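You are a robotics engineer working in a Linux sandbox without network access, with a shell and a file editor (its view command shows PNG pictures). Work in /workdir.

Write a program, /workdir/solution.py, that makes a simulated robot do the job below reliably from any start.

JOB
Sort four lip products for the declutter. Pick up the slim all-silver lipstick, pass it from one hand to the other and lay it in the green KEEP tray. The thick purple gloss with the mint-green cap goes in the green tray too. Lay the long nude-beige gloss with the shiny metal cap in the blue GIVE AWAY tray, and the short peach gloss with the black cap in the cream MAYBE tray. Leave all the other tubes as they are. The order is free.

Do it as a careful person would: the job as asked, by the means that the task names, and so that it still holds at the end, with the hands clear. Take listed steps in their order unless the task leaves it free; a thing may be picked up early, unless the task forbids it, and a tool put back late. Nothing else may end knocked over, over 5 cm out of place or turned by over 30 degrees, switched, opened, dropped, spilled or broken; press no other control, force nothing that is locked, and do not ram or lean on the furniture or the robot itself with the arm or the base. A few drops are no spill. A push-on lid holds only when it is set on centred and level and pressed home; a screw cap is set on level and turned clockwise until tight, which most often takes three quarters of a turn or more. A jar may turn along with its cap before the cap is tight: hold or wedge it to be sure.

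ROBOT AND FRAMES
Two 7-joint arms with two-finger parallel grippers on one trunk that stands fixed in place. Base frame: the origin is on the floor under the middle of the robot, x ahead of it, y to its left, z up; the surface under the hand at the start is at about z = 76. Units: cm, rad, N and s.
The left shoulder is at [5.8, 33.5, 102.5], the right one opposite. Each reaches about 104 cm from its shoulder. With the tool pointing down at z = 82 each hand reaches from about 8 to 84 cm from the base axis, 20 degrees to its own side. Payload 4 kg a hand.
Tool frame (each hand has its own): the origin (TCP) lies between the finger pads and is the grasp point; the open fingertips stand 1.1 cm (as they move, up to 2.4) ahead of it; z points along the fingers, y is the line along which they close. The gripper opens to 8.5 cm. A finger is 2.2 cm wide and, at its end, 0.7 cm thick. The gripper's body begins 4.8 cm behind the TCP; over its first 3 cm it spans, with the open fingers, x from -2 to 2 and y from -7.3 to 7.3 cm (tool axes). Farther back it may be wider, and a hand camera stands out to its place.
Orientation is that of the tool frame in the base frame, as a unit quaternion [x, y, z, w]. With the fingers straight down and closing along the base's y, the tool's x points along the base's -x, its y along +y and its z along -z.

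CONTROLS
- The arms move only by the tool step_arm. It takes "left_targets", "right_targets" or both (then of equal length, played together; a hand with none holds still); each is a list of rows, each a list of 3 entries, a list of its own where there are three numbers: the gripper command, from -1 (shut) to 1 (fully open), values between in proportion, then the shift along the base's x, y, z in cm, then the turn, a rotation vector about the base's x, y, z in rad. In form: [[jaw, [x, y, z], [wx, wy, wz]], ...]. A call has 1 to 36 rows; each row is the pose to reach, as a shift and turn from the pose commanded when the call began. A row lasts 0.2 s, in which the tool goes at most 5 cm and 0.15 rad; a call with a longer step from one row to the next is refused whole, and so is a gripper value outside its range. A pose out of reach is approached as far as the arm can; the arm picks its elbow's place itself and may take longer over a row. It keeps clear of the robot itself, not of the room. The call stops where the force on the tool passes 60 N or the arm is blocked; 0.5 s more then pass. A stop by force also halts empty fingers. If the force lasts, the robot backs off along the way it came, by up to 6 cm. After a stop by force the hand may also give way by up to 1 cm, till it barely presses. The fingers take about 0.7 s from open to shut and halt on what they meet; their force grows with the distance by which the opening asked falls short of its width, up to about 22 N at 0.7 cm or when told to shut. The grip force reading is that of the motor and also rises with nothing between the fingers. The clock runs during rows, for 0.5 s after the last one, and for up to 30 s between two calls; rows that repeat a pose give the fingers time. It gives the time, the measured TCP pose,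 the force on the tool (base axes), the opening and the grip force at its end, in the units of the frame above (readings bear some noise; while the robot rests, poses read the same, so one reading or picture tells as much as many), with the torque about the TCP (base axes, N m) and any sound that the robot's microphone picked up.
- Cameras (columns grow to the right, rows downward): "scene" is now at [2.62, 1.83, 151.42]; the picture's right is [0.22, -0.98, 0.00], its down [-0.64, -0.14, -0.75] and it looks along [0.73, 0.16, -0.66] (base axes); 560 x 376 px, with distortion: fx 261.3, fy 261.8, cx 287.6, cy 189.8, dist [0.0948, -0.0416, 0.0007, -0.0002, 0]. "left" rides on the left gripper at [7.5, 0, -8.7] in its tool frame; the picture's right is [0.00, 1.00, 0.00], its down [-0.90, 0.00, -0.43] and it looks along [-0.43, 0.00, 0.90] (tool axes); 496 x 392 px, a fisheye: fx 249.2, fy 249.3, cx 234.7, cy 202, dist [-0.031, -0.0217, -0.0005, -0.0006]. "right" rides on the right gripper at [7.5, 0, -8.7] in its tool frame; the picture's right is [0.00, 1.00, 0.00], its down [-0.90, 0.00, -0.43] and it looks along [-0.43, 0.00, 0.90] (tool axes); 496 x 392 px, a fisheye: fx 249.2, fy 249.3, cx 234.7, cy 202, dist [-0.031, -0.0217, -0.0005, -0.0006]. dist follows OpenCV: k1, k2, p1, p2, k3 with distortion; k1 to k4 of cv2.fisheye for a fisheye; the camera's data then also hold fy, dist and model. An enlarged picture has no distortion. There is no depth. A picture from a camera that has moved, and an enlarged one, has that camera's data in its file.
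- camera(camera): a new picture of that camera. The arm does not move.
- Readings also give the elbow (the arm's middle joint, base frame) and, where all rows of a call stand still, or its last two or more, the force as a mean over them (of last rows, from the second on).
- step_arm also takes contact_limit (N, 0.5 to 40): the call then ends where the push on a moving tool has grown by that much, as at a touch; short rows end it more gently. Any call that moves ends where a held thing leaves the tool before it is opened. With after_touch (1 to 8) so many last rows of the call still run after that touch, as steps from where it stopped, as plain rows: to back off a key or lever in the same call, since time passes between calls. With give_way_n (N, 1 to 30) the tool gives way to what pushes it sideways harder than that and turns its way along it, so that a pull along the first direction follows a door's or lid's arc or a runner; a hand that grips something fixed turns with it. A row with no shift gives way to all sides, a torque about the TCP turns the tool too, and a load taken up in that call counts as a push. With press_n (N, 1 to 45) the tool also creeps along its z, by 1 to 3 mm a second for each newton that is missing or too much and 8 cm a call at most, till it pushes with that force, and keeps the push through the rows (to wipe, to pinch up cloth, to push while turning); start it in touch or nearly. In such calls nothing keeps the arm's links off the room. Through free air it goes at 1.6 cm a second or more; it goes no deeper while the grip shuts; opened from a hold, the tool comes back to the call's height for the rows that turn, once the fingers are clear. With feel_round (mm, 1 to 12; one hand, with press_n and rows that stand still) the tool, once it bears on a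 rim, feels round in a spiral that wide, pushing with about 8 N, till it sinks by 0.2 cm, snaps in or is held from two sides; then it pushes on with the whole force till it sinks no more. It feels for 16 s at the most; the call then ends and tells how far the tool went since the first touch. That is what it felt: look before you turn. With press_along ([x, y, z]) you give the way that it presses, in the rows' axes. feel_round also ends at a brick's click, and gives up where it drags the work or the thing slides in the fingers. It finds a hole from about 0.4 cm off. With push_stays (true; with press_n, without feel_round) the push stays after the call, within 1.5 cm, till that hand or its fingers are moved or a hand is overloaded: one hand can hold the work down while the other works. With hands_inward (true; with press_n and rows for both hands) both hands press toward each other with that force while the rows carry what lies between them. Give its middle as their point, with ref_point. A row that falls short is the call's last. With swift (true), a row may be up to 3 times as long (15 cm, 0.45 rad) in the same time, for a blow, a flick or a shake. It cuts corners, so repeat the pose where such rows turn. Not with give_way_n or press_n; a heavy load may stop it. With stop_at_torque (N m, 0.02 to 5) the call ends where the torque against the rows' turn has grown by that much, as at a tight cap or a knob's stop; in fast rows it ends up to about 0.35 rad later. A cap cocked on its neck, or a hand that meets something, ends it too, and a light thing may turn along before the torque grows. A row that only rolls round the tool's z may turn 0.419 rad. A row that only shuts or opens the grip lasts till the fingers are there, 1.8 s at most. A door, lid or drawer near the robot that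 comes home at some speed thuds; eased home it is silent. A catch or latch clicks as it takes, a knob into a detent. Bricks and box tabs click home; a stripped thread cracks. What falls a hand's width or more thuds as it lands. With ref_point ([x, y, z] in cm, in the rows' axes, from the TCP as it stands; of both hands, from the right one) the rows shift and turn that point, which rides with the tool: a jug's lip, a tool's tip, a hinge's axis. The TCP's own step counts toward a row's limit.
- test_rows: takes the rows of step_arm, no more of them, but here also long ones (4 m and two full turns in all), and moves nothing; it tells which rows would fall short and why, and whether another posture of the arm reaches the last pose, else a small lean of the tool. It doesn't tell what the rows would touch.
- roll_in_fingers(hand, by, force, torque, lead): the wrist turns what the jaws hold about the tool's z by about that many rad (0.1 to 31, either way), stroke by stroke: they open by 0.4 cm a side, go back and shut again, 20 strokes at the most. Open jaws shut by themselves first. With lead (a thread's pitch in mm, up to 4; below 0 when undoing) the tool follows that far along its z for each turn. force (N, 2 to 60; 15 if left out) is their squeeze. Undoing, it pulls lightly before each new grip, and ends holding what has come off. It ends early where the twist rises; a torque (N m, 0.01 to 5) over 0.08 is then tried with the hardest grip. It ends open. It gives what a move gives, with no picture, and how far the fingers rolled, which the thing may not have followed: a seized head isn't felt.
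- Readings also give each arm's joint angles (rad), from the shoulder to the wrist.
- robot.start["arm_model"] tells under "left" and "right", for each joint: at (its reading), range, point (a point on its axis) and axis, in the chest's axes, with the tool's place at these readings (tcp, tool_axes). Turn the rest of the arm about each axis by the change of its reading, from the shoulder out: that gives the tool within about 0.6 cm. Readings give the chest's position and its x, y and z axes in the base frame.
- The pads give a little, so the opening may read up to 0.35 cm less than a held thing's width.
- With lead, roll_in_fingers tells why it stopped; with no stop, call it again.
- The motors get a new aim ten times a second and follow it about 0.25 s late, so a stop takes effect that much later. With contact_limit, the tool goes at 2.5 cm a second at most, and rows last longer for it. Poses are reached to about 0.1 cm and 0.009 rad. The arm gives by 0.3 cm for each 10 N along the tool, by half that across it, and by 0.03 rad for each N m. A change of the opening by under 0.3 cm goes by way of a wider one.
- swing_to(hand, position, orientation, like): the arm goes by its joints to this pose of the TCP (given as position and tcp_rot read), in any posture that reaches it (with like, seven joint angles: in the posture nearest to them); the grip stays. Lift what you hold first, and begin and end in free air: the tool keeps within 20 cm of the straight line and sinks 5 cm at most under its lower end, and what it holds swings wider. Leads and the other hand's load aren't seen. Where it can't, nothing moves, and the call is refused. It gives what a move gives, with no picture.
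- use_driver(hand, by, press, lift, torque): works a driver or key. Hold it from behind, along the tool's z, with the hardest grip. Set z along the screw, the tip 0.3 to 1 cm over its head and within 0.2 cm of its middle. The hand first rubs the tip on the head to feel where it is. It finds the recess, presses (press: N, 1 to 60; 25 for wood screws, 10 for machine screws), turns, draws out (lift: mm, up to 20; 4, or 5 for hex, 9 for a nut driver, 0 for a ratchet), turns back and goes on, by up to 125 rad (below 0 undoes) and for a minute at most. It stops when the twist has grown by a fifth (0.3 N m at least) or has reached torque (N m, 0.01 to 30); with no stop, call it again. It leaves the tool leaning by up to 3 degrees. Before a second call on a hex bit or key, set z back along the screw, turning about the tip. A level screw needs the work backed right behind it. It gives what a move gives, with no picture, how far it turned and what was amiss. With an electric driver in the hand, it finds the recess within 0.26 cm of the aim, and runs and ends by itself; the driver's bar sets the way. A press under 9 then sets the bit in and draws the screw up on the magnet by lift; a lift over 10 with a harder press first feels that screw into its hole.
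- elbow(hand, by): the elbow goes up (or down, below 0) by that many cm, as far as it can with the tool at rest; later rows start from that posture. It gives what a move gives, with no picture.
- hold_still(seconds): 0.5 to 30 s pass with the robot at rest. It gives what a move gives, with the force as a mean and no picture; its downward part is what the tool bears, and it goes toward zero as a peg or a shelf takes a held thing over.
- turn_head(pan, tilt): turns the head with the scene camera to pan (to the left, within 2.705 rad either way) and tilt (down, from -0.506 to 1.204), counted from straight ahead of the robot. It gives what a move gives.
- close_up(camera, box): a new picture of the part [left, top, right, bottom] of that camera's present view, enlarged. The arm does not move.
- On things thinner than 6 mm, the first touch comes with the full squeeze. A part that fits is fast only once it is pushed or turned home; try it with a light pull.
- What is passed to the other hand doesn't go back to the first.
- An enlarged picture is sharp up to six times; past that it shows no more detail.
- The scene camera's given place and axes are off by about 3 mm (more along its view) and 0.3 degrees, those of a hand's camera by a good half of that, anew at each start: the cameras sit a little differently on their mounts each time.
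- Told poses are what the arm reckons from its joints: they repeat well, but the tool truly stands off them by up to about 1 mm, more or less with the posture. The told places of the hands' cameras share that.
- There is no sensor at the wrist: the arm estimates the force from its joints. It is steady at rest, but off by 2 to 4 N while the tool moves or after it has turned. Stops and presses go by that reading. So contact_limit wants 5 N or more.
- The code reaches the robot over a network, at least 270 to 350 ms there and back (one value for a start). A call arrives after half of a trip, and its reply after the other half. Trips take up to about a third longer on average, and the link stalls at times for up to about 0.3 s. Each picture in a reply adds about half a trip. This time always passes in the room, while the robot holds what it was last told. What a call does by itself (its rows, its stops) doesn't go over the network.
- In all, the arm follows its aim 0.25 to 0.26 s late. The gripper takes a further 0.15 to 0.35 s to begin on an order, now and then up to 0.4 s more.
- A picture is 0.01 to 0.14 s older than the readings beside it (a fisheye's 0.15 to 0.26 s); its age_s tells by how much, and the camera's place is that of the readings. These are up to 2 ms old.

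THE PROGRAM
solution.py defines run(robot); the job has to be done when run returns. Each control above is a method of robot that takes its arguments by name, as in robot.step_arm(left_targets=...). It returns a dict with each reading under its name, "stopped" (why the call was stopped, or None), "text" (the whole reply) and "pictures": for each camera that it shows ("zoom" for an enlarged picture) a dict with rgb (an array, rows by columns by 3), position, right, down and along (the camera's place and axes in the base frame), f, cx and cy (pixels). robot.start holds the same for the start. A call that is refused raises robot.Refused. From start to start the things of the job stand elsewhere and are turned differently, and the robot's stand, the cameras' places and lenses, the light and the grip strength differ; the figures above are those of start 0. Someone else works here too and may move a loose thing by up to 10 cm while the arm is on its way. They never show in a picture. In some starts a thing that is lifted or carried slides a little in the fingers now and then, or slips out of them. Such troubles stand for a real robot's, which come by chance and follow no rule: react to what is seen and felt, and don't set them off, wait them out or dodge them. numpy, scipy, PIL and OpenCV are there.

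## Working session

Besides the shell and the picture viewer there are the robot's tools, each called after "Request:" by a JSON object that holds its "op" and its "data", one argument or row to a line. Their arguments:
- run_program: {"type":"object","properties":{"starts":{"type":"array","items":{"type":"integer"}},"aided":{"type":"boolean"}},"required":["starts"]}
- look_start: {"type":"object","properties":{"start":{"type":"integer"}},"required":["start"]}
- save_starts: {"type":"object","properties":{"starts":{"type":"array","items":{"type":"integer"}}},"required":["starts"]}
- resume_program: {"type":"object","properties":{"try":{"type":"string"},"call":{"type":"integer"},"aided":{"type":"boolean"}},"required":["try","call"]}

Start 0 reads:
time: 0.0
left_position: [56.24, 27.77, 96.77]
left_tcp_rot: [0.0, 1.0, 0.0, 0.0]
left_wrist_force: [0.0, 0.0, 0.0]
left_wrist_torque: [0.0, 0.0, 0.0]
left_grip_width: 8.53
left_finger_force: 0.1
left_joint angles: [-0.407, 0.71, -0.948, 1.386, 0.576, 1.335, 2.585]
left_elbow: [30.5, 44.42, 134.71]
right_position: [50.51, -20.18, 97.66]
right_tcp_rot: [0.002, 1.0, 0.001, 0.001]
right_wrist_force: [0.0, 0.0, 0.0]
right_wrist_torque: [0.0, 0.0, 0.0]
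right_grip_width: 8.53
right_finger_force: 0.0
right_joint angles: [-0.257, 0.571, -0.866, 1.525, 0.449, 1.251, 2.466]
right_elbow: [27.42, -39.41, 138.11]
chest position: [-0.01, 0.0, 102.49]
chest axes: [[1.0, 0.0, 0.0], [0.0, 1.0, 0.0], [0.0, 0.0, 1.0]]
head pan, tilt: [0.22, 0.721]
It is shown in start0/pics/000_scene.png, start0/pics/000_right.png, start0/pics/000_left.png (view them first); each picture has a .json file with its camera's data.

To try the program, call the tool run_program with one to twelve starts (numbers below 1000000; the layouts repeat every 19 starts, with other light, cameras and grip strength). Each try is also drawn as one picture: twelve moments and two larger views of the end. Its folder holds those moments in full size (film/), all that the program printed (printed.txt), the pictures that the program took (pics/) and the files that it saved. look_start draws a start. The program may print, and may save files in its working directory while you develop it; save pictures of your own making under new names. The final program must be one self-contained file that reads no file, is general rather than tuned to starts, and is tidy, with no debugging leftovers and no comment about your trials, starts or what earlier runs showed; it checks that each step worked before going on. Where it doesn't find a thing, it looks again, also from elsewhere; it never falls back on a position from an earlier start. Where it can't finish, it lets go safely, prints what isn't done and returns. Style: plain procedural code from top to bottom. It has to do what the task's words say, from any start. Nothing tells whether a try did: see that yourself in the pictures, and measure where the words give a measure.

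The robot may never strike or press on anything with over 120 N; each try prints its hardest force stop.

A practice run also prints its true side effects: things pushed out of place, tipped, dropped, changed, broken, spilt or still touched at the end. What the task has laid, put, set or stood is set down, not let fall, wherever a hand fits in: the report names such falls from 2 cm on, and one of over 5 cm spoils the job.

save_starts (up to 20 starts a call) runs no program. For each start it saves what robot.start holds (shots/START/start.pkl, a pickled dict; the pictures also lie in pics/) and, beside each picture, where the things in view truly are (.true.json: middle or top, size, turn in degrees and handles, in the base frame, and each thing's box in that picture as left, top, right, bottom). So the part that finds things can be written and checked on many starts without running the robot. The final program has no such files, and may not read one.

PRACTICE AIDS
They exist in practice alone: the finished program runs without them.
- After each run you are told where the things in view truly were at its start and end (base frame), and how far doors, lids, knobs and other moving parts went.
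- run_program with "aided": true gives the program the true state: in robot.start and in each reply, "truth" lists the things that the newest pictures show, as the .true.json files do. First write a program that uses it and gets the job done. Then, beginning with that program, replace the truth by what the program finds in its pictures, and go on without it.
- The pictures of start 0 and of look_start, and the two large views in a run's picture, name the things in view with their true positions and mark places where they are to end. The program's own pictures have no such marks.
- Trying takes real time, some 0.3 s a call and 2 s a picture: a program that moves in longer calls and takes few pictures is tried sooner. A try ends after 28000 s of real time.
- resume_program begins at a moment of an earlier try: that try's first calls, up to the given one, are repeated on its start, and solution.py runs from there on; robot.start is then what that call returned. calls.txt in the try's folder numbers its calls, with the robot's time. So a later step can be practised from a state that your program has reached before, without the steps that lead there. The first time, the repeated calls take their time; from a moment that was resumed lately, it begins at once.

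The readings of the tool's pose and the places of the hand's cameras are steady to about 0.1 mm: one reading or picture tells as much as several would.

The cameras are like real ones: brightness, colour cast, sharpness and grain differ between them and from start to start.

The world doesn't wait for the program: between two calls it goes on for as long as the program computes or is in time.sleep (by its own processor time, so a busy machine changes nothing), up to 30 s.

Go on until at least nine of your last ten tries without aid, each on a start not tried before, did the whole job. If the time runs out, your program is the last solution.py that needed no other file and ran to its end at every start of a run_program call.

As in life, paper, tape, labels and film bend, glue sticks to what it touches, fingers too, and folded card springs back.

```bash
cd /workdir; ls -laR . | head -50; cat start0/pics/*.json; nproc; free -g; python3 -c "import cv2, numpy, scipy; print(cv2.__version__, numpy.__version__, scipy.__version__)"
```

```text
.:
total 16
drwxr-xr-x  4 agent agent 4096 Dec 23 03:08 .
drwxr-xr-x 22 root  root  4096 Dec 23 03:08 ..
drwxr-xr-x  2 agent agent 4096 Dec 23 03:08 pics
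drwxr-xr-x  3 agent agent 4096 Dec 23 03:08 start0

./pics:
total 8
drwxr-xr-x 2 agent agent 4096 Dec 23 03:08 .
drwxr-xr-x 4 agent agent 4096 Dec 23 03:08 ..

./start0:
total 12
drwxr-xr-x 3 agent agent 4096 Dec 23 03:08 .
drwxr-xr-x 4 agent agent 4096 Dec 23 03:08 ..
drwxr-xr-x 2 agent agent 4096 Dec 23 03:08 pics

./start0/pics:
total 844
drwxr-xr-x 2 agent agent   4096 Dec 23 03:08 .
drwxr-xr-x 3 agent agent   4096 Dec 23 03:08 ..
-rw-r--r-- 1 agent agent    270 Jan  1  1970 000_left.json
-rw-r--r-- 1 agent agent 266123 Jan  1  1970 000_left.png
-rw-r--r-- 1 agent agent    270 Jan  1  1970 000_right.json
-rw-r--r-- 1 agent agent 294955 Jan  1  1970 000_right.png
-rw-r--r-- 1 agent agent    272 Jan  1  1970 000_scene.json
-rw-r--r-- 1 agent agent 274434 Jan  1  1970 000_scene.png
{"position": [48.72, 27.75, 105.5], "right": [0.0004, 1.0, 0.0007], "down": [0.9025, -0.0007, 0.4308], "along": [0.4308, 0.0004, -0.9025], "f": 249.2, "cx": 234.7, "cy": 202.0, "fy": 249.3, "dist": [-0.031, -0.0217, -0.0005, -0.0006], "model": "fisheye", "age_s": 0.227}{"position": [43.03, -20.24, 106.29], "right": [0.0033, 1.0, 0.0019], "down": [0.902, -0.0038, 0.4317], "along": [0.4317, 0.0002, -0.902], "f": 249.2, "cx": 234.7, "cy": 202.0, "fy": 249.3, "dist": [-0.031, -0.0217, -0.0005, -0.0006], "model": "fisheye", "age_s": 0.212}{"position": [2.62, 1.83, 151.42], "right": [0.2178, -0.976, 0.0], "down": [-0.6437, -0.1436, -0.7517], "along": [0.7336, 0.1637, -0.6595], "f": 261.3, "cx": 287.6, "cy": 189.8, "fy": 261.8, "dist": [0.0948, -0.0416, 0.0007, -0.0002, 0], "model": "radial", "age_s": 0.048}2
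               total        used        free      shared  buff/cache   available
Mem:               3           0           3           0           0           3
Swap:              0           0           0
4.12.0 2.3.5 1.16.1
```

View /workdir/start0/pics/000_scene.png

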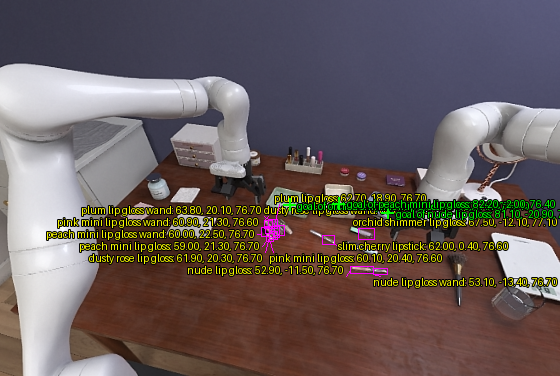

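View /workdir/start0/pics/000_right.png

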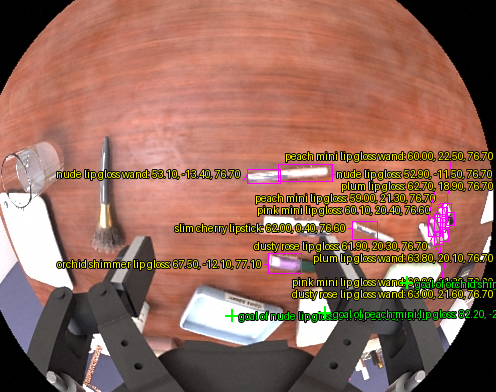

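View /workdir/start0/pics/000_left.png

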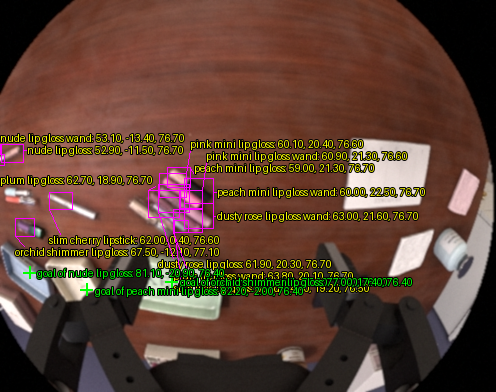

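Request:
{"op": "save_starts", "data": {
  "starts": [0,1,2,3,4,5,6,7,8,9,10,11,12,13,14,15,16,17,18]
}}

```text
shots/0: start.pkl, pics/000_scene.true.json, pics/000_right.true.json, pics/000_left.true.json
shots/1: start.pkl, pics/000_scene.true.json, pics/000_right.true.json, pics/000_left.true.json
shots/2: start.pkl, pics/000_scene.true.json, pics/000_right.true.json, pics/000_left.true.json
shots/3: start.pkl, pics/000_scene.true.json, pics/000_right.true.json, pics/000_left.true.json
shots/4: start.pkl, pics/000_scene.true.json, pics/000_right.true.json, pics/000_left.true.json
shots/5: start.pkl, pics/000_scene.true.json, pics/000_right.true.json, pics/000_left.true.json
shots/6: start.pkl, pics/000_scene.true.json, pics/000_right.true.json, pics/000_left.true.json
shots/7: start.pkl, pics/000_scene.true.json, pics/000_right.true.json, pics/000_left.true.json
shots/8: start.pkl, pics/000_scene.true.json, pics/000_right.true.json, pics/000_left.true.json
shots/9: start.pkl, pics/000_scene.true.json, pics/000_right.true.json, pics/000_left.true.json
shots/10: start.pkl, pics/000_scene.true.json, pics/000_right.true.json, pics/000_left.true.json
shots/11: start.pkl, pics/000_scene.true.json, pics/000_right.true.json, pics/000_left.true.json
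shots/12: start.pkl, pics/000_scene.true.json, pics/000_right.true.json, pics/000_left.true.json
shots/13: start.pkl, pics/000_scene.true.json, pics/000_right.true.json, pics/000_left.true.json
shots/14: start.pkl, pics/000_scene.true.json, pics/000_right.true.json, pics/000_left.true.json
shots/15: start.pkl, pics/000_scene.true.json, pics/000_right.true.json, pics/000_left.true.json
shots/16: start.pkl, pics/000_scene.true.json, pics/000_right.true.json, pics/000_left.true.json
shots/17: start.pkl, pics/000_scene.true.json, pics/000_right.true.json, pics/000_left.true.json
shots/18: start.pkl, pics/000_scene.true.json, pics/000_right.true.json, pics/000_left.true.json
```

```bash
cd /workdir; ls -la shots/0 shots/0/pics; cat shots/0/pics/000_scene.true.json; echo; python3 -c "
import pickle
s=pickle.load(open('shots/0/start.pkl','rb'))
for k,v in s.items():
    if k=='pictures':
        for c,p in v.items(): print(c,{a:(b.shape if a=='rgb' else b) for a,b in p.items()})
    else: print(k,':',v)
"; pip list 2>/dev/null; which gcc g++ cc clang
```

```text
shots/0:
total 1776
drwxr-xr-x  3 agent agent    4096 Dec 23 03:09 .
drwxr-xr-x 21 agent agent    4096 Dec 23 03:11 ..
drwxr-xr-x  2 agent agent    4096 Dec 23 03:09 pics
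-rw-r--r--  1 agent agent 1803336 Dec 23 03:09 start.pkl

shots/0/pics:
total 828
drwxr-xr-x 2 agent agent   4096 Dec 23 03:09 .
drwxr-xr-x 3 agent agent   4096 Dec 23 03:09 ..
-rw-r--r-- 1 agent agent    270 Jan  1  1970 000_left.json
-rw-r--r-- 1 agent agent 247601 Jan  1  1970 000_left.png
-rw-r--r-- 1 agent agent   2529 Jan  1  1970 000_left.true.json
-rw-r--r-- 1 agent agent    270 Jan  1  1970 000_right.json
-rw-r--r-- 1 agent agent 288504 Jan  1  1970 000_right.png
-rw-r--r-- 1 agent agent   2510 Jan  1  1970 000_right.true.json
-rw-r--r-- 1 agent agent    272 Jan  1  1970 000_scene.json
-rw-r--r-- 1 agent agent 270843 Jan  1  1970 000_scene.png
-rw-r--r-- 1 agent agent   2510 Jan  1  1970 000_scene.true.json
{"time_s": 0.0, "things": [{"name": "slim cherry lipstick", "centre": [62.0, 0.4, 76.6], "size": [1.2, 1.2, 4.7], "yaw": -22.0, "tilt": 90, "foot_top_z": [76.0, 77.3], "box": [322, 235, 334, 244]}, {"name": "keep tray", "top": [77.0, 17.4, 76.4], "size": [15.6, 10.0], "yaw": 83.0}, {"name": "orchid shimmer lip gloss", "centre": [67.5, -12.1, 77.1], "size": [2.3, 2.2, 5.6], "yaw": -14.0, "tilt": 90, "foot_top_z": [76.0, 78.2], "box": [358, 228, 374, 239]}, {"name": "nude lip gloss", "centre": [52.9, -11.5, 76.7], "size": [1.4, 1.4, 7.8], "yaw": -174.0, "tilt": 90, "foot_top_z": [76.0, 77.4], "box": [350, 266, 373, 273]}, {"name": "give away tray", "top": [81.1, -20.9, 76.4], "size": [15.6, 10.0], "yaw": -115.0}, {"name": "peach mini lip gloss", "centre": [59.0, 21.3, 76.7], "size": [1.4, 1.4, 3.4], "yaw": -39.0, "tilt": 90, "foot_top_z": [76.0, 77.4], "box": [266, 233, 273, 241]}, {"name": "maybe tray", "top": [82.2, -2.0, 76.4], "size": [15.6, 10.0], "yaw": 7.0}, {"name": "peach mini lip gloss wand", "centre": [60.0, 22.5, 76.7], "size": [1.4, 1.4, 5.7], "yaw":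 -39.0, "tilt": 90, "foot_top_z": [76.0, 77.4], "box": [261, 227, 269, 236]}, {"name": "nude lip gloss wand", "centre": [53.1, -13.4, 76.7], "size": [1.3, 1.3, 10.3], "yaw": -174.0, "tilt": 90, "foot_top_z": [76.0, 77.3], "box": [373, 268, 387, 274]}, {"name": "pink mini lip gloss wand", "centre": [60.9, 21.3, 76.6], "size": [1.3, 1.3, 5.3], "yaw": -39.0, "tilt": 90, "foot_top_z": [76.0, 77.3], "box": [265, 226, 271, 233]}, {"name": "pink mini lip gloss", "centre": [60.1, 20.4, 76.6], "size": [1.3, 1.3, 4.1], "yaw": -39.0, "tilt": 90, "foot_top_z": [76.0, 77.3], "box": [269, 231, 277, 239]}, {"name": "dusty rose lip gloss wand", "centre": [63.0, 21.6, 76.7], "size": [1.3, 1.3, 7.6], "yaw": -40.0, "tilt": 90, "foot_top_z": [76.0, 77.3], "box": [264, 220, 272, 228]}, {"name": "dusty rose lip gloss", "centre": [61.9, 20.3, 76.7], "size": [1.3, 1.3, 5.2], "yaw": -40.0, "tilt": 90, "foot_top_z": [76.0, 77.3], "box": [269, 226, 279, 237]}, {"name": "plum lip gloss wand", "centre": [63.8, 20.1, 76.7], "size": [1.4, 1.4, 7.6], "yaw": -40.0, "tilt": 90, "foot_top_z": [76.0, 77.4], "box": [268, 219, 277, 228]}, {"name": "plum lip gloss", "centre": [62.7, 18.9, 76.7], "size": [1.4, 1.4, 5.1], "yaw": -40.0, "tilt": 90, "foot_top_z": [76.0, 77.4], "box": [274, 225, 284, 235]}, {"name": "slim lilac lip gloss wand", "centre": [64.7, 19.2, 76.5], "size": [1.0, 1.0, 5.2], "yaw": -41.0, "tilt": 90, "foot_top_z": [76.0, 77.0]}]}
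stopped : None
text : time: 0.0
left_position: [56.24, 27.77, 96.77]
left_tcp_rot: [0.0, 1.0, 0.0, 0.0]
left_wrist_force: [0.0, 0.0, 0.0]
left_wrist_torque: [0.0, 0.0, 0.0]
left_grip_width: 8.53
left_finger_force: 0.1
left_joint angles: [-0.407, 0.71, -0.948, 1.386, 0.576, 1.335, 2.585]
left_elbow: [30.5, 44.42, 134.71]
right_position: [50.51, -20.18, 97.66]
right_tcp_rot: [0.002, 1.0, 0.001, 0.001]
right_wrist_force: [0.0, 0.0, 0.0]
right_wrist_torque: [0.0, 0.0, 0.0]
right_grip_width: 8.53
right_finger_force: 0.0
right_joint angles: [-0.257, 0.571, -0.866, 1.525, 0.449, 1.251, 2.466]
right_elbow: [27.42, -39.41, 138.11]
chest position: [-0.01, 0.0, 102.49]
chest axes: [[1.0, 0.0, 0.0], [0.0, 1.0, 0.0], [0.0, 0.0, 1.0]]
head pan, tilt: [0.22, 0.721]
time : 0.0
left_position : [56.24, 27.77, 96.77]
left_tcp_rot : [0.0, 1.0, 0.0, 0.0]
left_wrist_force : [0.0, 0.0, 0.0]
left_wrist_torque : [0.0, 0.0, 0.0]
left_grip_width : 8.53
left_finger_force : 0.1
left_joint angles : [-0.407, 0.71, -0.948, 1.386, 0.576, 1.335, 2.585]
left_elbow : [30.5, 44.42, 134.71]
right_position : [50.51, -20.18, 97.66]
right_tcp_rot : [0.002, 1.0, 0.001, 0.001]
right_wrist_force : [0.0, 0.0, 0.0]
right_wrist_torque : [0.0, 0.0, 0.0]
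right_grip_width : 8.53
right_finger_force : 0.0
right_joint angles : [-0.257, 0.571, -0.866, 1.525, 0.449, 1.251, 2.466]
right_elbow : [27.42, -39.41, 138.11]
chest position : [-0.01, 0.0, 102.49]
chest axes : [[1.0, 0.0, 0.0], [0.0, 1.0, 0.0], [0.0, 0.0, 1.0]]
head pan, tilt : [0.22, 0.721]
scene {'position': array([  2.62,   1.83, 151.42]), 'right': array([ 0.2178, -0.976 ,  0.    ]), 'down': array([-0.6437, -0.1436, -0.7517]), 'along': array([ 0.7336,  0.1637, -0.6595]), 'f': 261.3, 'cx': 287.6, 'cy': 189.8, 'fy': 261.8, 'dist': array([ 0.0948, -0.0416,  0.0007, -0.0002,  0.    ]), 'model': 'radial', 'age_s': 0.048, 'rgb': (376, 560, 3)}
right {'position': array([ 43.03, -20.24, 106.29]), 'right': array([0.0033, 1.    , 0.0019]), 'down': array([ 0.902 , -0.0038,  0.4317]), 'along': array([ 4.317e-01,  2.000e-04, -9.020e-01]), 'f': 249.2, 'cx': 234.7, 'cy': 202.0, 'fy': 249.3, 'dist': array([-0.031 , -0.0217, -0.0005, -0.0006]), 'model': 'fisheye', 'age_s': 0.212, 'rgb': (392, 496, 3)}
left {'position': array([ 48.72,  27.75, 105.5 ]), 'right': array([4.e-04, 1.e+00, 7.e-04]), 'down': array([ 9.025e-01, -7.000e-04,  4.308e-01]), 'along': array([ 4.308e-01,  4.000e-04, -9.025e-01]), 'f': 249.2, 'cx': 234.7, 'cy': 202.0, 'fy': 249.3, 'dist': array([-0.031 , -0.0217, -0.0005, -0.0006]), 'model': 'fisheye', 'age_s': 0.227, 'rgb': (392, 496, 3)}
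arm_model : {'left': {'at': [-0.40596, 0.70965, -0.94719, 1.38509, 0.57561, 1.33483, 2.58518], 'range': [[-3.05433, 3.05433], [-2.19911, 2.19911], [-3.05433, 3.05433], [0.03491, 2.53073], [-3.05433, 3.05433], [-2.04204, 2.04204], [-3.05433, 3.05433]], 'point': [[6.0, 33.0, -12.84], [5.79, 33.49, 0.0], [18.13, 39.49, 15.96], [30.51, 44.41, 32.26], [47.5, 33.21, 27.72], [56.24, 27.76, 25.24], [56.24, 27.75, 8.5]], 'axis': [[0.0, 0.0, -1.0], [-0.395, 0.9187, 0.0], [0.5986, 0.2574, 0.7586], [0.335, 0.7798, -0.5289], [0.8257, -0.5134, -0.2339], [0.5281, 0.8492, 0.0005], [0.0002, 0.0005, -1.0]], 'slides': [False, False, False, False, False, False, False], 'tcp': [56.24, 27.76, -5.71], 'tool_axes': [[-1.0, -0.0001, -0.0002], [-0.0001, 1.0, 0.0005], [0.0002, 0.0005, -1.0]]}, 'right': {'at': [-0.25569, 0.5716, -0.86621, 1.52524, 0.44803, 1.25175, 2.46598], 'range': [[-3.05433, 3.05433], [-2.19911, 2.19911], [-3.05433, 3.05433], [0.03491, 2.53073], [-3.05433, 3.05433], [-2.04204, 2.04204], [-3.05433, 3.05433]], 'point': [[6.0, -33.0, -12.84], [5.86, -33.52, 0.0], [16.71, -37.02, 17.69], [27.43, -39.39, 35.65], [42.63, -26.54, 29.42], [50.49, -20.25, 26.12], [50.5, -20.21, 9.37]], 'axis': [[0.0, 0.0, 1.0], [0.2529, 0.9675, 0.0], [-0.5233, 0.1368, -0.8411], [-0.4561, 0.7888, 0.4121], [-0.7429, -0.5924, 0.3117], [-0.6233, 0.782, 0.0006], [-0.0013, -0.0018, 1.0]], 'slides': [False, False, False, False, False, False, False], 'tcp': [50.51, -20.18, -4.83], 'tool_axes': [[-1.0, 0.0027, -0.0013], [0.0027, 1.0, 0.0018], [0.0013, 0.0018, -1.0]]}}which: no gcc in (/usr/local/sbin:/usr/local/bin:/usr/sbin:/usr/bin:/sbin:/bin)
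which: no g++ in (/usr/local/sbin:/usr/local/bin:/usr/sbin:/usr/bin:/sbin:/bin)
which: no cc in (/usr/local/sbin:/usr/local/bin:/usr/sbin:/usr/bin:/sbin:/bin)
which: no clang in (/usr/local/sbin:/usr/local/bin:/usr/sbin:/usr/bin:/sbin:/bin)
```

```bash
cd /workdir; mkdir -p dev v; cat > dev/geo.py <<'E'
import numpy as np, cv2, pickle, json
def project(pic, P):
    P=np.asarray(P,float); d=P-np.asarray(pic['position'])
    x=d@np.asarray(pic['right']); y=d@np.asarray(pic['down']); z=d@np.asarray(pic['along'])
    k=pic.get('dist'); model=pic.get('model')
    if model=='fisheye':
        r=np.hypot(x,y)+1e-9; t=np.arctan2(r,z); t2=t*t
        td=t*(1+t2*(k[0]+t2*(k[1]+t2*(k[2]+t2*k[3]))))
        a=x/r*td; b=y/r*td; ok=t<1.3
    else:
        zz=np.maximum(z,1e-6); a=x/zz; b=y/zz; r2=a*a+b*b; ok=(z>0)&(r2<2.2)
        if k is not None and model=='radial':
            g=1+r2*(k[0]+r2*(k[1]+r2*k[4]))
            a,b=a*g+2*k[2]*a*b+k[3]*(r2+2*a*a), b*g+k[2]*(r2+2*b*b)+2*k[3]*a*b
    u=pic['f']*a+pic['cx']; v=pic.get('fy',pic['f'])*b+pic['cy']
    return np.where(ok,u,-1e4),np.where(ok,v,-1e4)
def ortho(pic,x0,x1,y0,y1,z,s):
    xs=np.arange(x1,x0,-1/s); ys=np.arange(y1,y0,-1/s)
    Y,X=np.meshgrid(ys,xs); u,v=project(pic,np.dstack([X,Y,np.full_like(X,z)]))
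    return cv2.remap(pic['rgb'],u.astype('f4'),v.astype('f4'),cv2.INTER_CUBIC)
def load(n): return pickle.load(open(f'/workdir/shots/{n}/start.pkl','rb'))
def truth(n):
    T={}
    for c in ('scene','left','right'):
        for t in json.load(open(f'/workdir/shots/{n}/pics/000_{c}.true.json'))['things']: T[t['name']]=t
    return T
def save(name,rgb): cv2.imwrite(name,np.ascontiguousarray(rgb[...,::-1]))
def loadpic(p):
    d=json.load(open(p[:-4]+'.json')); d['rgb']=cv2.imread(p)[...,::-1].copy()
    for k in ('position','right','down','along'): d[k]=np.array(d[k])
    return d
E
cd dev; python3 -c "
from geo import *
for n in range(19):
    s=load(n);T=truth(n)
    print('---',n,s['left_position'],s['right_position'],s['head pan, tilt'],s['chest position'],s['pictures']['scene']['position'],s['pictures']['scene']['f'],s['pictures']['left']['f'])
    for k in sorted(T):
        t=T[k]
        if 'wand' in k and n>0: continue
        print('  ',k,t.get('centre',t.get('top')),t['size'],t['yaw'],t.get('tilt'))
s=load(0)
save('../v/a.png',cv2.resize(s['pictures']['scene']['rgb'],None,fx=3,fy=3,interpolation=cv2.INTER_CUBIC))
save('../v/b.png',cv2.resize(np.hstack([s['pictures'][c]['rgb'][::-1,::-1] for c in ('left','right')]),None,fx=2,fy=2,interpolation=cv2.INTER_CUBIC))
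"
```

```text
--- 0 [56.24, 27.77, 96.77] [50.51, -20.18, 97.66] [0.22, 0.721] [-0.01, 0.0, 102.49] [  2.62   1.83 151.42] 261.3 249.2
   dusty rose lip gloss [61.9, 20.3, 76.7] [1.3, 1.3, 5.2] -40.0 90
   dusty rose lip gloss wand [63.0, 21.6, 76.7] [1.3, 1.3, 7.6] -40.0 90
   give away tray [81.1, -20.9, 76.4] [15.6, 10.0] -115.0 None
   keep tray [77.0, 17.4, 76.4] [15.6, 10.0] 83.0 None
   maybe tray [82.2, -2.0, 76.4] [15.6, 10.0] 7.0 None
   nude lip gloss [52.9, -11.5, 76.7] [1.4, 1.4, 7.8] -174.0 90
   nude lip gloss wand [53.1, -13.4, 76.7] [1.3, 1.3, 10.3] -174.0 90
   orchid shimmer lip gloss [67.5, -12.1, 77.1] [2.3, 2.2, 5.6] -14.0 90
   peach mini lip gloss [59.0, 21.3, 76.7] [1.4, 1.4, 3.4] -39.0 90
   peach mini lip gloss wand [60.0, 22.5, 76.7] [1.4, 1.4, 5.7] -39.0 90
   pink mini lip gloss [60.1, 20.4, 76.6] [1.3, 1.3, 4.1] -39.0 90
   pink mini lip gloss wand [60.9, 21.3, 76.6] [1.3, 1.3, 5.3] -39.0 90
   plum lip gloss [62.7, 18.9, 76.7] [1.4, 1.4, 5.1] -40.0 90
   plum lip gloss wand [63.8, 20.1, 76.7] [1.4, 1.4, 7.6] -40.0 90
   slim cherry lipstick [62.0, 0.4, 76.6] [1.2, 1.2, 4.7] -22.0 90
   slim lilac lip gloss wand [64.7, 19.2, 76.5] [1.0, 1.0, 5.2] -41.0 90
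--- 1 [49.57, 22.18, 105.48] [49.59, -22.2, 104.25] [0.003, 0.724] [0.01, 0.0, 102.48] [2.800e+00 4.000e-02 1.514e+02] 241.2 249.2
   clear lip gloss [60.4, -10.2, 76.7] [1.4, 1.4, 5.6] 176.0 90
   coral lip gloss [61.7, -13.2, 76.7] [1.4, 1.4, 7.9] -4.0 90
   dusty rose lip gloss [61.9, 20.3, 76.7] [1.3, 1.3, 5.2] -40.0 90
   give away tray [83.9, -18.3, 76.4] [15.6, 10.0] 8.0 None
   keep tray [84.7, 28.7, 76.4] [15.6, 10.0] 19.0 None
   maybe tray [83.5, 7.9, 76.4] [15.6, 10.0] -16.0 None
   nude lip gloss [52.9, -11.5, 76.7] [1.4, 1.4, 7.8] -174.0 90
   orchid shimmer lip gloss [67.5, -12.1, 77.1] [2.3, 2.2, 5.6] -14.0 90
   peach mini lip gloss [59.0, 21.3, 76.7] [1.4, 1.4, 3.4] -39.0 90
   pink mini lip gloss [60.1, 20.3, 76.6] [1.3, 1.3, 4.1] -39.0 90
   plum lip gloss [62.7, 18.9, 76.7] [1.4, 1.4, 5.1] -40.0 90
   slim cherry lipstick [62.0, 0.4, 76.6] [1.2, 1.2, 4.7] -22.0 90
--- 2 [53.25, 10.82, 96.47] [49.15, -23.24, 104.18] [-0.035, 1.007] [-0.02, -0.0, 102.49] [  1.33  -0.24 149.21] 231.0 249.2
   dusty rose lip gloss [61.9, 10.3, 76.7] [1.3, 1.3, 5.2] -40.0 90
   give away tray [84.0, -31.0, 76.4] [15.6, 10.0] 20.0 None
   keep tray [76.9, 22.4, 76.4] [15.6, 10.0] 176.0 None
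   maybe tray [77.0, -4.8, 76.4] [15.6, 10.0] 83.0 None
   nude lip gloss [52.9, -21.5, 76.7] [1.4, 1.4, 7.8] -174.0 90
   orchid shimmer lip gloss [67.5, -22.1, 77.1] [2.3, 2.2, 5.6] -14.0 90
   peach mini lip gloss [59.0, 11.3, 76.7] [1.4, 1.4, 3.4] -39.0 90
   pearl lip oil [63.6, 5.8, 76.9] [1.9, 1.9, 5.3] -40.0 90
   pink mini lip gloss [60.1, 10.3, 76.6] [1.3, 1.3, 4.1] -39.0 90
   plum lip gloss [62.7, 8.9, 76.7] [1.4, 1.4, 5.1] -40.0 90
   slim cherry lipstick [62.0, -9.6, 76.6] [1.2, 1.2, 4.7] -22.0 90
   slim lilac lip gloss [64.1, 8.6, 76.5] [1.0, 1.0, 4.5] -41.0 90
--- 3 [50.45, 20.3, 100.43] [57.21, -25.69, 96.79] [-0.072, 0.66] [-0.01, -0.01, 102.47] [  3.02  -0.62 151.93] 222.5 249.2
   clear lip gloss [60.4, -20.2, 76.7] [1.4, 1.4, 5.6] 176.0 90
   coral lip gloss [61.7, -23.2, 76.7] [1.4, 1.4, 7.9] -4.0 90
   give away tray [84.9, -32.1, 76.4] [15.6, 10.0] -157.0 None
   keep tray [79.5, 25.4, 76.4] [15.6, 10.0] 174.0 None
   maybe tray [83.4, -1.6, 76.4] [15.6, 10.0] 3.0 None
   nude lip gloss [52.9, -21.5, 76.7] [1.4, 1.4, 7.8] -174.0 90
   orchid shimmer lip gloss [67.5, -22.1, 77.1] [2.3, 2.2, 5.6] -14.0 90
   peach mini lip gloss [59.0, 11.3, 76.7] [1.4, 1.4, 3.4] -39.0 90
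   pink mini lip gloss [60.1, 10.3, 76.6] [1.3, 1.3, 4.1] -39.0 90
   slim cherry lipstick [62.0, -9.6, 76.6] [1.2, 1.2, 4.7] -22.0 90
--- 4 [48.99, 23.51, 99.87] [52.76, -28.92, 99.41] [-0.031, 0.93] [-0.01, -0.01, 102.48] [  1.78  -0.24 149.75] 230.7 249.2
   dusty rose lip gloss [61.9, 20.3, 76.7] [1.3, 1.3, 5.2] -40.0 90
   give away tray [84.5, -24.1, 76.4] [15.6, 10.0] -1.0 None
   keep tray [78.8, 31.1, 76.4] [15.6, 10.0] -123.0 None
   makeup brush [56.0, -39.0, 77.6] [17.3, 3.1, 3.1] -10.0 0
   maybe tray [81.2, -6.5, 76.4] [15.6, 10.0] -42.0 None
   nude lip gloss [52.9, -11.5, 76.7] [1.4, 1.4, 7.8] -174.0 90
   orchid shimmer lip gloss [67.5, -12.1, 77.1] [2.3, 2.2, 5.6] -14.0 90
   peach mini lip gloss [59.0, 21.3, 76.7] [1.4, 1.4, 3.4] -39.0 90
   pink mini lip gloss [60.1, 20.4, 76.6] [1.3, 1.3, 4.1] -39.0 90
   plum lip gloss [62.7, 18.9, 76.7] [1.4, 1.4, 5.1] -40.0 90
   slim cherry lipstick [62.0, 0.4, 76.6] [1.2, 1.2, 4.7] -22.0 90
--- 5 [51.9, 16.12, 100.3] [50.65, -19.67, 102.05] [0.11, 0.661] [0.0, -0.02, 102.48] [  2.99   0.94 151.93] 240.4 249.2
   dusty rose lip gloss [61.9, 15.3, 76.7] [1.3, 1.3, 5.2] -40.0 90
   give away tray [85.2, -19.5, 76.4] [15.6, 10.0] 92.0 None
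   keep tray [76.1, 20.7, 76.4] [15.6, 10.0] -92.0 None
   maybe tray [86.2, 0.0, 76.4] [15.6, 10.0] -91.0 None
   nude lip gloss [52.9, -16.5, 76.7] [1.4, 1.4, 7.8] -174.0 90
   orchid shimmer lip gloss [67.5, -17.1, 77.1] [2.3, 2.2, 5.6] -14.0 90
   peach mini lip gloss [59.0, 16.3, 76.7] [1.4, 1.4, 3.4] -39.0 90
   pearl lip oil [63.6, 10.8, 76.9] [1.9, 1.9, 5.3] -40.0 90
   pink mini lip gloss [60.1, 15.3, 76.6] [1.3, 1.3, 4.1] -39.0 90
   plum lip gloss [62.7, 13.9, 76.7] [1.4, 1.4, 5.1] -40.0 90
   slim cherry lipstick [62.0, -4.6, 76.6] [1.2, 1.2, 4.7] -22.0 90
   slim lilac lip gloss [64.1, 13.6, 76.5] [1.0, 1.0, 4.5] -41.0 90
--- 6 [50.37, 20.64, 105.02] [42.68, -17.11, 107.07] [0.117, 0.897] [-0.0, -0.01, 102.5] [  1.91   0.88 150.  ] 239.8 249.2
   dusty rose lip gloss [61.9, 15.3, 76.7] [1.3, 1.3, 5.2] -40.0 90
   give away tray [76.1, -30.5, 76.4] [15.6, 10.0] 168.0 None
   keep tray [85.0, 26.3, 76.4] [15.6, 10.0] -177.0 None
   maybe tray [82.5, 1.3, 76.4] [15.6, 10.0] -163.0 None
   nude lip gloss [52.9, -16.5, 76.7] [1.4, 1.4, 7.8] -174.0 90
   orchid shimmer lip gloss [67.5, -17.1, 77.1] [2.3, 2.2, 5.6] -14.0 90
   peach mini lip gloss [59.0, 16.3, 76.7] [1.4, 1.4, 3.4] -39.0 90
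   pink mini lip gloss [60.1, 15.3, 76.6] [1.3, 1.3, 4.1] -39.0 90
   plum lip gloss [62.7, 13.9, 76.7] [1.4, 1.4, 5.1] -40.0 90
   slim cherry lipstick [62.0, -4.6, 76.6] [1.2, 1.2, 4.7] -22.0 90
   slim lilac lip gloss [64.1, 13.6, 76.5] [1.0, 1.0, 4.5] -41.0 90
--- 7 [49.83, 21.73, 105.2] [50.49, -20.09, 100.46] [-0.201, 0.791] [0.02, -0.01, 102.48] [  2.34  -1.62 150.84] 234.0 249.2
   clear lip gloss [60.4, -10.2, 76.7] [1.4, 1.4, 5.6] 176.0 90
   coral lip gloss [61.7, -13.2, 76.7] [1.4, 1.4, 7.9] -4.0 90
   dusty rose lip gloss [61.9, 20.3, 76.7] [1.3, 1.3, 5.2] -40.0 90
   give away tray [78.9, -26.0, 76.4] [15.6, 10.0] -90.0 None
   keep tray [82.4, 31.7, 76.4] [15.6, 10.0] -125.0 None
   maybe tray [84.4, 6.4, 76.4] [15.6, 10.0] 16.0 None
   nude lip gloss [52.9, -11.5, 76.7] [1.4, 1.4, 7.8] -174.0 90
   orchid shimmer lip gloss [67.5, -12.1, 77.1] [2.3, 2.2, 5.6] -14.0 90
   peach mini lip gloss [59.0, 21.3, 76.7] [1.4, 1.4, 3.4] -39.0 90
   pink mini lip gloss [60.1, 20.4, 76.6] [1.3, 1.3, 4.1] -39.0 90
   slim cherry lipstick [62.0, 0.4, 76.6] [1.2, 1.2, 4.7] -22.0 90
--- 8 [49.44, 22.55, 103.18] [48.87, -23.81, 105.58] [-0.091, 0.742] [0.01, 0.02, 102.5] [  2.69  -0.75 151.24] 230.7 249.2
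   dusty rose lip gloss [61.9, 15.3, 76.7] [1.3, 1.3, 5.2] -40.0 90
   give away tray [81.7, -23.0, 76.4] [15.6, 10.0] -143.0 None
   keep tray [80.1, 15.9, 76.4] [15.6, 10.0] 84.0 None
   maybe tray [77.3, -1.8, 76.4] [15.6, 10.0] -171.0 None
   nude lip gloss [52.9, -16.5, 76.7] [1.4, 1.4, 7.8] -174.0 90
   orchid shimmer lip gloss [67.5, -17.1, 77.1] [2.3, 2.2, 5.6] -14.0 90
   peach mini lip gloss [59.0, 16.3, 76.7] [1.4, 1.4, 3.4] -39.0 90
   pink mini lip gloss [60.1, 15.3, 76.6] [1.3, 1.3, 4.1] -39.0 90
   plum lip gloss [62.7, 13.9, 76.7] [1.4, 1.4, 5.1] -40.0 90
   slim cherry lipstick [62.0, -4.6, 76.6] [1.2, 1.2, 4.7] -22.0 90
--- 9 [52.02, 15.76, 98.57] [50.4, -20.3, 98.64] [0.195, 0.829] [-0.0, 0.02, 102.48] [  2.17   1.54 150.53] 256.3 249.2
   clear lip gloss [60.4, -15.2, 76.7] [1.4, 1.4, 5.6] 176.0 90
   coral lip gloss [61.7, -18.2, 76.7] [1.4, 1.4, 7.9] -4.0 90
   dusty rose lip gloss [61.9, 15.3, 76.7] [1.3, 1.3, 5.2] -40.0 90
   give away tray [88.0, -23.1, 76.4] [15.6, 10.0] 72.0 None
   keep tray [79.7, 27.0, 76.4] [15.6, 10.0] -11.0 None
   maybe tray [82.5, 1.8, 76.4] [15.6, 10.0] -122.0 None
   nude lip gloss [52.9, -16.5, 76.7] [1.4, 1.4, 7.8] -174.0 90
   orchid shimmer lip gloss [67.5, -17.1, 77.1] [2.3, 2.2, 5.6] -14.0 90
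   peach mini lip gloss [59.0, 16.3, 76.7] [1.4, 1.4, 3.4] -39.0 90
   pink mini lip gloss [60.1, 15.3, 76.6] [1.3, 1.3, 4.1] -39.0 90
   plum lip gloss [62.7, 13.9, 76.7] [1.4, 1.4, 5.1] -40.0 90
   slim cherry lipstick [62.0, -4.6, 76.6] [1.2, 1.2, 4.7] -22.0 90
--- 10 [51.92, 16.09, 100.39] [46.89, -27.51, 101.2] [-0.262, 0.84] [0.0, 0.0, 102.49] [  2.01  -2.03 150.45] 228.4 249.2
   dusty rose lip gloss [66.9, 15.3, 76.7] [1.3, 1.3, 5.2] -40.0 90
   give away tray [79.8, -30.6, 76.4] [15.6, 10.0] 176.0 None
   keep tray [95.0, 20.7, 76.4] [15.6, 10.0] 94.0 None
   maybe tray [84.3, 0.6, 76.4] [15.6, 10.0] 2.0 None
   nude lip gloss [57.9, -16.5, 76.7] [1.4, 1.4, 7.8] -174.0 90
   orchid shimmer lip gloss [72.5, -17.1, 77.1] [2.3, 2.2, 5.6] -14.0 90
   peach mini lip gloss [64.0, 16.3, 76.7] [1.4, 1.4, 3.4] -39.0 90
   pearl lip oil [68.6, 10.8, 76.9] [1.9, 1.9, 5.3] -40.0 90
   pink mini lip gloss [65.1, 15.3, 76.6] [1.3, 1.3, 4.1] -39.0 90
   plum lip gloss [67.7, 13.8, 76.7] [1.4, 1.4, 5.1] -40.0 90
   slim cherry lipstick [67.0, -4.6, 76.6] [1.2, 1.2, 4.7] -22.0 90
   slim lilac lip gloss [69.1, 13.6, 76.5] [1.0, 1.0, 4.5] -41.0 90
--- 11 [51.09, 18.56, 103.53] [48.78, -24.0, 104.26] [-0.201, 0.675] [0.0, 0.01, 102.48] [  2.82  -1.7  151.81] 242.7 249.2
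   dusty rose lip gloss [66.9, 15.3, 76.7] [1.3, 1.3, 5.2] -40.0 90
   give away tray [86.2, -28.5, 76.4] [15.6, 10.0] 101.0 None
   keep tray [86.9, 17.5, 76.4] [15.6, 10.0] 118.0 None
   maybe tray [93.8, -2.2, 76.4] [15.6, 10.0] 6.0 None
   nude lip gloss [57.9, -16.5, 76.7] [1.4, 1.4, 7.8] -174.0 90
   orchid shimmer lip gloss [72.5, -17.1, 77.1] [2.3, 2.2, 5.6] -14.0 90
   peach mini lip gloss [64.0, 16.3, 76.7] [1.4, 1.4, 3.4] -39.0 90
   pearl lip oil [68.6, 10.8, 76.9] [1.9, 1.9, 5.3] -40.0 90
   pink mini lip gloss [65.1, 15.3, 76.6] [1.3, 1.3, 4.1] -39.0 90
   plum lip gloss [67.7, 13.8, 76.7] [1.4, 1.4, 5.1] -40.0 90
   slim cherry lipstick [67.0, -4.6, 76.6] [1.2, 1.2, 4.7] -22.0 90
--- 12 [51.33, 17.77, 101.31] [48.77, -23.84, 102.6] [0.222, 0.775] [-0.0, 0.0, 102.47] [  2.38   1.79 150.97] 225.3 249.2
   dusty rose lip gloss [61.9, 15.3, 76.7] [1.3, 1.3, 5.2] -40.0 90
   give away tray [84.0, -20.8, 76.4] [15.6, 10.0] -86.0 None
   keep tray [78.0, 26.3, 76.4] [15.6, 10.0] 93.0 None
   maybe tray [81.8, -0.4, 76.4] [15.6, 10.0] 180.0 None
   nude lip gloss [52.9, -16.5, 76.7] [1.4, 1.4, 7.8] -174.0 90
   orchid shimmer lip gloss [67.5, -17.1, 77.1] [2.3, 2.2, 5.6] -14.0 90
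   peach mini lip gloss [59.0, 16.3, 76.7] [1.4, 1.4, 3.4] -39.0 90
   pearl lip oil [63.6, 10.8, 76.9] [1.9, 1.9, 5.3] -40.0 90
   pink mini lip gloss [60.1, 15.3, 76.6] [1.3, 1.3, 4.1] -39.0 90
   plum lip gloss [62.7, 13.9, 76.7] [1.4, 1.4, 5.1] -40.0 90
   slim cherry lipstick [62.0, -4.6, 76.6] [1.2, 1.2, 4.7] -22.0 90
--- 13 [51.82, 16.21, 97.7] [46.25, -28.57, 105.93] [-0.211, 0.764] [-0.01, 0.0, 102.49] [  2.44  -1.72 151.06] 245.1 249.2
   dusty rose lip gloss [66.9, 10.3, 76.7] [1.3, 1.3, 5.2] -40.0 90
   give away tray [83.0, -24.7, 76.4] [15.6, 10.0] 87.0 None
   keep tray [92.4, 19.5, 76.4] [15.6, 10.0] 73.0 None
   maybe tray [92.7, -3.5, 76.4] [15.6, 10.0] -159.0 None
   nude lip gloss [57.9, -21.5, 76.7] [1.4, 1.4, 7.8] -174.0 90
   orchid shimmer lip gloss [72.5, -22.1, 77.1] [2.3, 2.2, 5.6] -14.0 90
   peach mini lip gloss [64.0, 11.3, 76.7] [1.4, 1.4, 3.4] -39.0 90
   pearl lip oil [68.6, 5.8, 76.9] [1.9, 1.9, 5.3] -40.0 90
   pink mini lip gloss [65.1, 10.3, 76.6] [1.3, 1.3, 4.1] -39.0 90
   plum lip gloss [67.7, 8.8, 76.7] [1.4, 1.4, 5.1] -40.0 90
   slim cherry lipstick [67.0, -9.6, 76.6] [1.2, 1.2, 4.7] -22.0 90
   slim lilac lip gloss [69.1, 8.6, 76.5] [1.0, 1.0, 4.5] -41.0 90
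--- 14 [49.12, 23.34, 104.76] [49.24, -22.88, 101.87] [-0.017, 0.73] [0.02, 0.01, 102.48] [ 2.7800e+00 -1.5000e-01  1.5135e+02] 239.3 249.2
   clear lip gloss [60.4, -15.2, 76.7] [1.4, 1.4, 5.6] 176.0 90
   coral lip gloss [61.7, -18.2, 76.7] [1.4, 1.4, 7.9] -4.0 90
   dusty rose lip gloss [61.9, 15.3, 76.7] [1.3, 1.3, 5.2] -40.0 90
   give away tray [81.7, -21.6, 76.4] [15.6, 10.0] 148.0 None
   keep tray [85.7, 21.6, 76.4] [15.6, 10.0] 166.0 None
   maybe tray [86.2, 0.0, 76.4] [15.6, 10.0] -91.0 None
   nude lip gloss [52.9, -16.5, 76.7] [1.4, 1.4, 7.8] -174.0 90
   orchid shimmer lip gloss [67.5, -17.1, 77.1] [2.3, 2.2, 5.6] -14.0 90
   peach mini lip gloss [59.0, 16.3, 76.7] [1.4, 1.4, 3.4] -39.0 90
   pink mini lip gloss [60.1, 15.3, 76.6] [1.3, 1.3, 4.1] -39.0 90
   slim cherry lipstick [62.0, -4.6, 76.6] [1.2, 1.2, 4.7] -22.0 90
--- 15 [52.63, 13.63, 97.98] [49.19, -23.08, 106.35] [-0.302, 0.916] [-0.0, -0.01, 102.5] [  1.52  -2.22 149.86] 226.2 249.2
   dusty rose lip gloss [61.9, 15.3, 76.7] [1.3, 1.3, 5.2] -40.0 90
   give away tray [73.1, -31.7, 76.4] [15.6, 10.0] -93.0 None
   keep tray [87.1, 22.9, 76.4] [15.6, 10.0] -163.0 None
   maybe tray [83.2, 0.4, 76.4] [15.6, 10.0] -153.0 None
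   nude lip gloss [52.9, -16.5, 76.7] [1.4, 1.4, 7.8] -174.0 90
   orchid shimmer lip gloss [67.5, -17.1, 77.1] [2.3, 2.2, 5.6] -14.0 90
   peach mini lip gloss [59.0, 16.3, 76.7] [1.4, 1.4, 3.4] -39.0 90
   pearl lip oil [63.6, 10.8, 76.9] [1.9, 1.9, 5.3] -40.0 90
   pink mini lip gloss [60.1, 15.3, 76.6] [1.3, 1.3, 4.1] -39.0 90
   plum lip gloss [62.7, 13.9, 76.7] [1.4, 1.4, 5.1] -40.0 90
   slim cherry lipstick [62.0, -4.6, 76.6] [1.2, 1.2, 4.7] -22.0 90
   slim lilac lip gloss [64.1, 13.6, 76.5] [1.0, 1.0, 4.5] -41.0 90
--- 16 [51.33, 17.88, 103.99] [48.71, -24.07, 103.82] [0.024, 0.833] [0.02, 0.01, 102.46] [  2.31   0.19 150.51] 254.0 249.2
   coral lip gloss [61.7, -18.2, 76.7] [1.4, 1.4, 7.9] -4.0 90
   dusty rose lip gloss [61.9, 15.3, 76.7] [1.3, 1.3, 5.2] -40.0 90
   give away tray [81.8, -23.3, 76.4] [15.6, 10.0] -147.0 None
   keep tray [78.7, 26.4, 76.4] [15.6, 10.0] -13.0 None
   maybe tray [79.2, -0.2, 76.4] [15.6, 10.0] -16.0 None
   nude lip gloss [52.9, -16.5, 76.7] [1.4, 1.4, 7.8] -174.0 90
   orchid shimmer lip gloss [67.5, -17.1, 77.1] [2.3, 2.2, 5.6] -14.0 90
   peach mini lip gloss [59.0, 16.3, 76.7] [1.4, 1.4, 3.4] -39.0 90
   pink mini lip gloss [60.1, 15.3, 76.6] [1.3, 1.3, 4.1] -39.0 90
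   plum lip gloss [62.7, 13.9, 76.7] [1.4, 1.4, 5.1] -40.0 90
   slim cherry lipstick [62.0, -4.6, 76.6] [1.2, 1.2, 4.7] -22.0 90
--- 17 [44.27, 12.46, 106.93] [50.98, -18.92, 104.42] [-0.017, 0.681] [0.02, -0.02, 102.48] [ 2.9600e+00 -1.5000e-01  1.5177e+02] 268.3 249.2
   clear lip gloss [60.4, -15.2, 76.7] [1.4, 1.4, 5.6] 176.0 90
   coral lip gloss [61.7, -18.2, 76.7] [1.4, 1.4, 7.9] -4.0 90
   dusty rose lip gloss [61.9, 15.3, 76.7] [1.3, 1.3, 5.2] -40.0 90
   give away tray [84.5, -25.9, 76.4] [15.6, 10.0] 77.0 None
   keep tray [84.7, 26.3, 76.4] [15.6, 10.0] -174.0 None
   maybe tray [84.9, -4.8, 76.4] [15.6, 10.0] 168.0 None
   nude lip gloss [52.9, -16.5, 76.7] [1.4, 1.4, 7.8] -174.0 90
   orchid shimmer lip gloss [67.5, -17.1, 77.1] [2.3, 2.2, 5.6] -14.0 90
   peach mini lip gloss [59.0, 16.3, 76.7] [1.4, 1.4, 3.4] -39.0 90
   pink mini lip gloss [60.1, 15.3, 76.6] [1.3, 1.3, 4.1] -39.0 90
   slim cherry lipstick [62.0, -4.6, 76.6] [1.2, 1.2, 4.7] -22.0 90
--- 18 [44.94, 9.74, 105.63] [51.59, -35.57, 99.56] [0.005, 0.972] [-0.0, -0.01, 102.48] [1.5400e+00 3.0000e-02 1.4946e+02] 273.0 249.2
   clear lip gloss [60.4, -20.2, 76.7] [1.4, 1.4, 5.6] 176.0 90
   coral lip gloss [61.7, -23.2, 76.7] [1.4, 1.4, 7.9] -4.0 90
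   give away tray [84.3, -28.8, 76.4] [15.6, 10.0] 60.0 None
   glass of water [50.0, -60.0, 80.6] [8.0, 7.8, 9.2] -90.0 0
   keep tray [81.6, 20.7, 76.4] [15.6, 10.0] -129.0 None
   makeup brush [56.0, -49.0, 77.6] [17.3, 3.1, 3.1] -10.0 0
   maybe tray [78.0, -5.9, 76.4] [15.6, 10.0] -173.0 None
   nude lip gloss [52.9, -21.5, 76.7] [1.4, 1.4, 7.8] -174.0 90
   orchid shimmer lip gloss [67.5, -22.1, 77.1] [2.3, 2.2, 5.6] -14.0 90
   peach mini lip gloss [59.0, 11.3, 76.7] [1.4, 1.4, 3.4] -39.0 90
   pink mini lip gloss [60.1, 10.4, 76.6] [1.3, 1.3, 4.1] -39.0 90
   slim cherry lipstick [62.0, -9.6, 76.6] [1.2, 1.2, 4.7] -22.0 90
```

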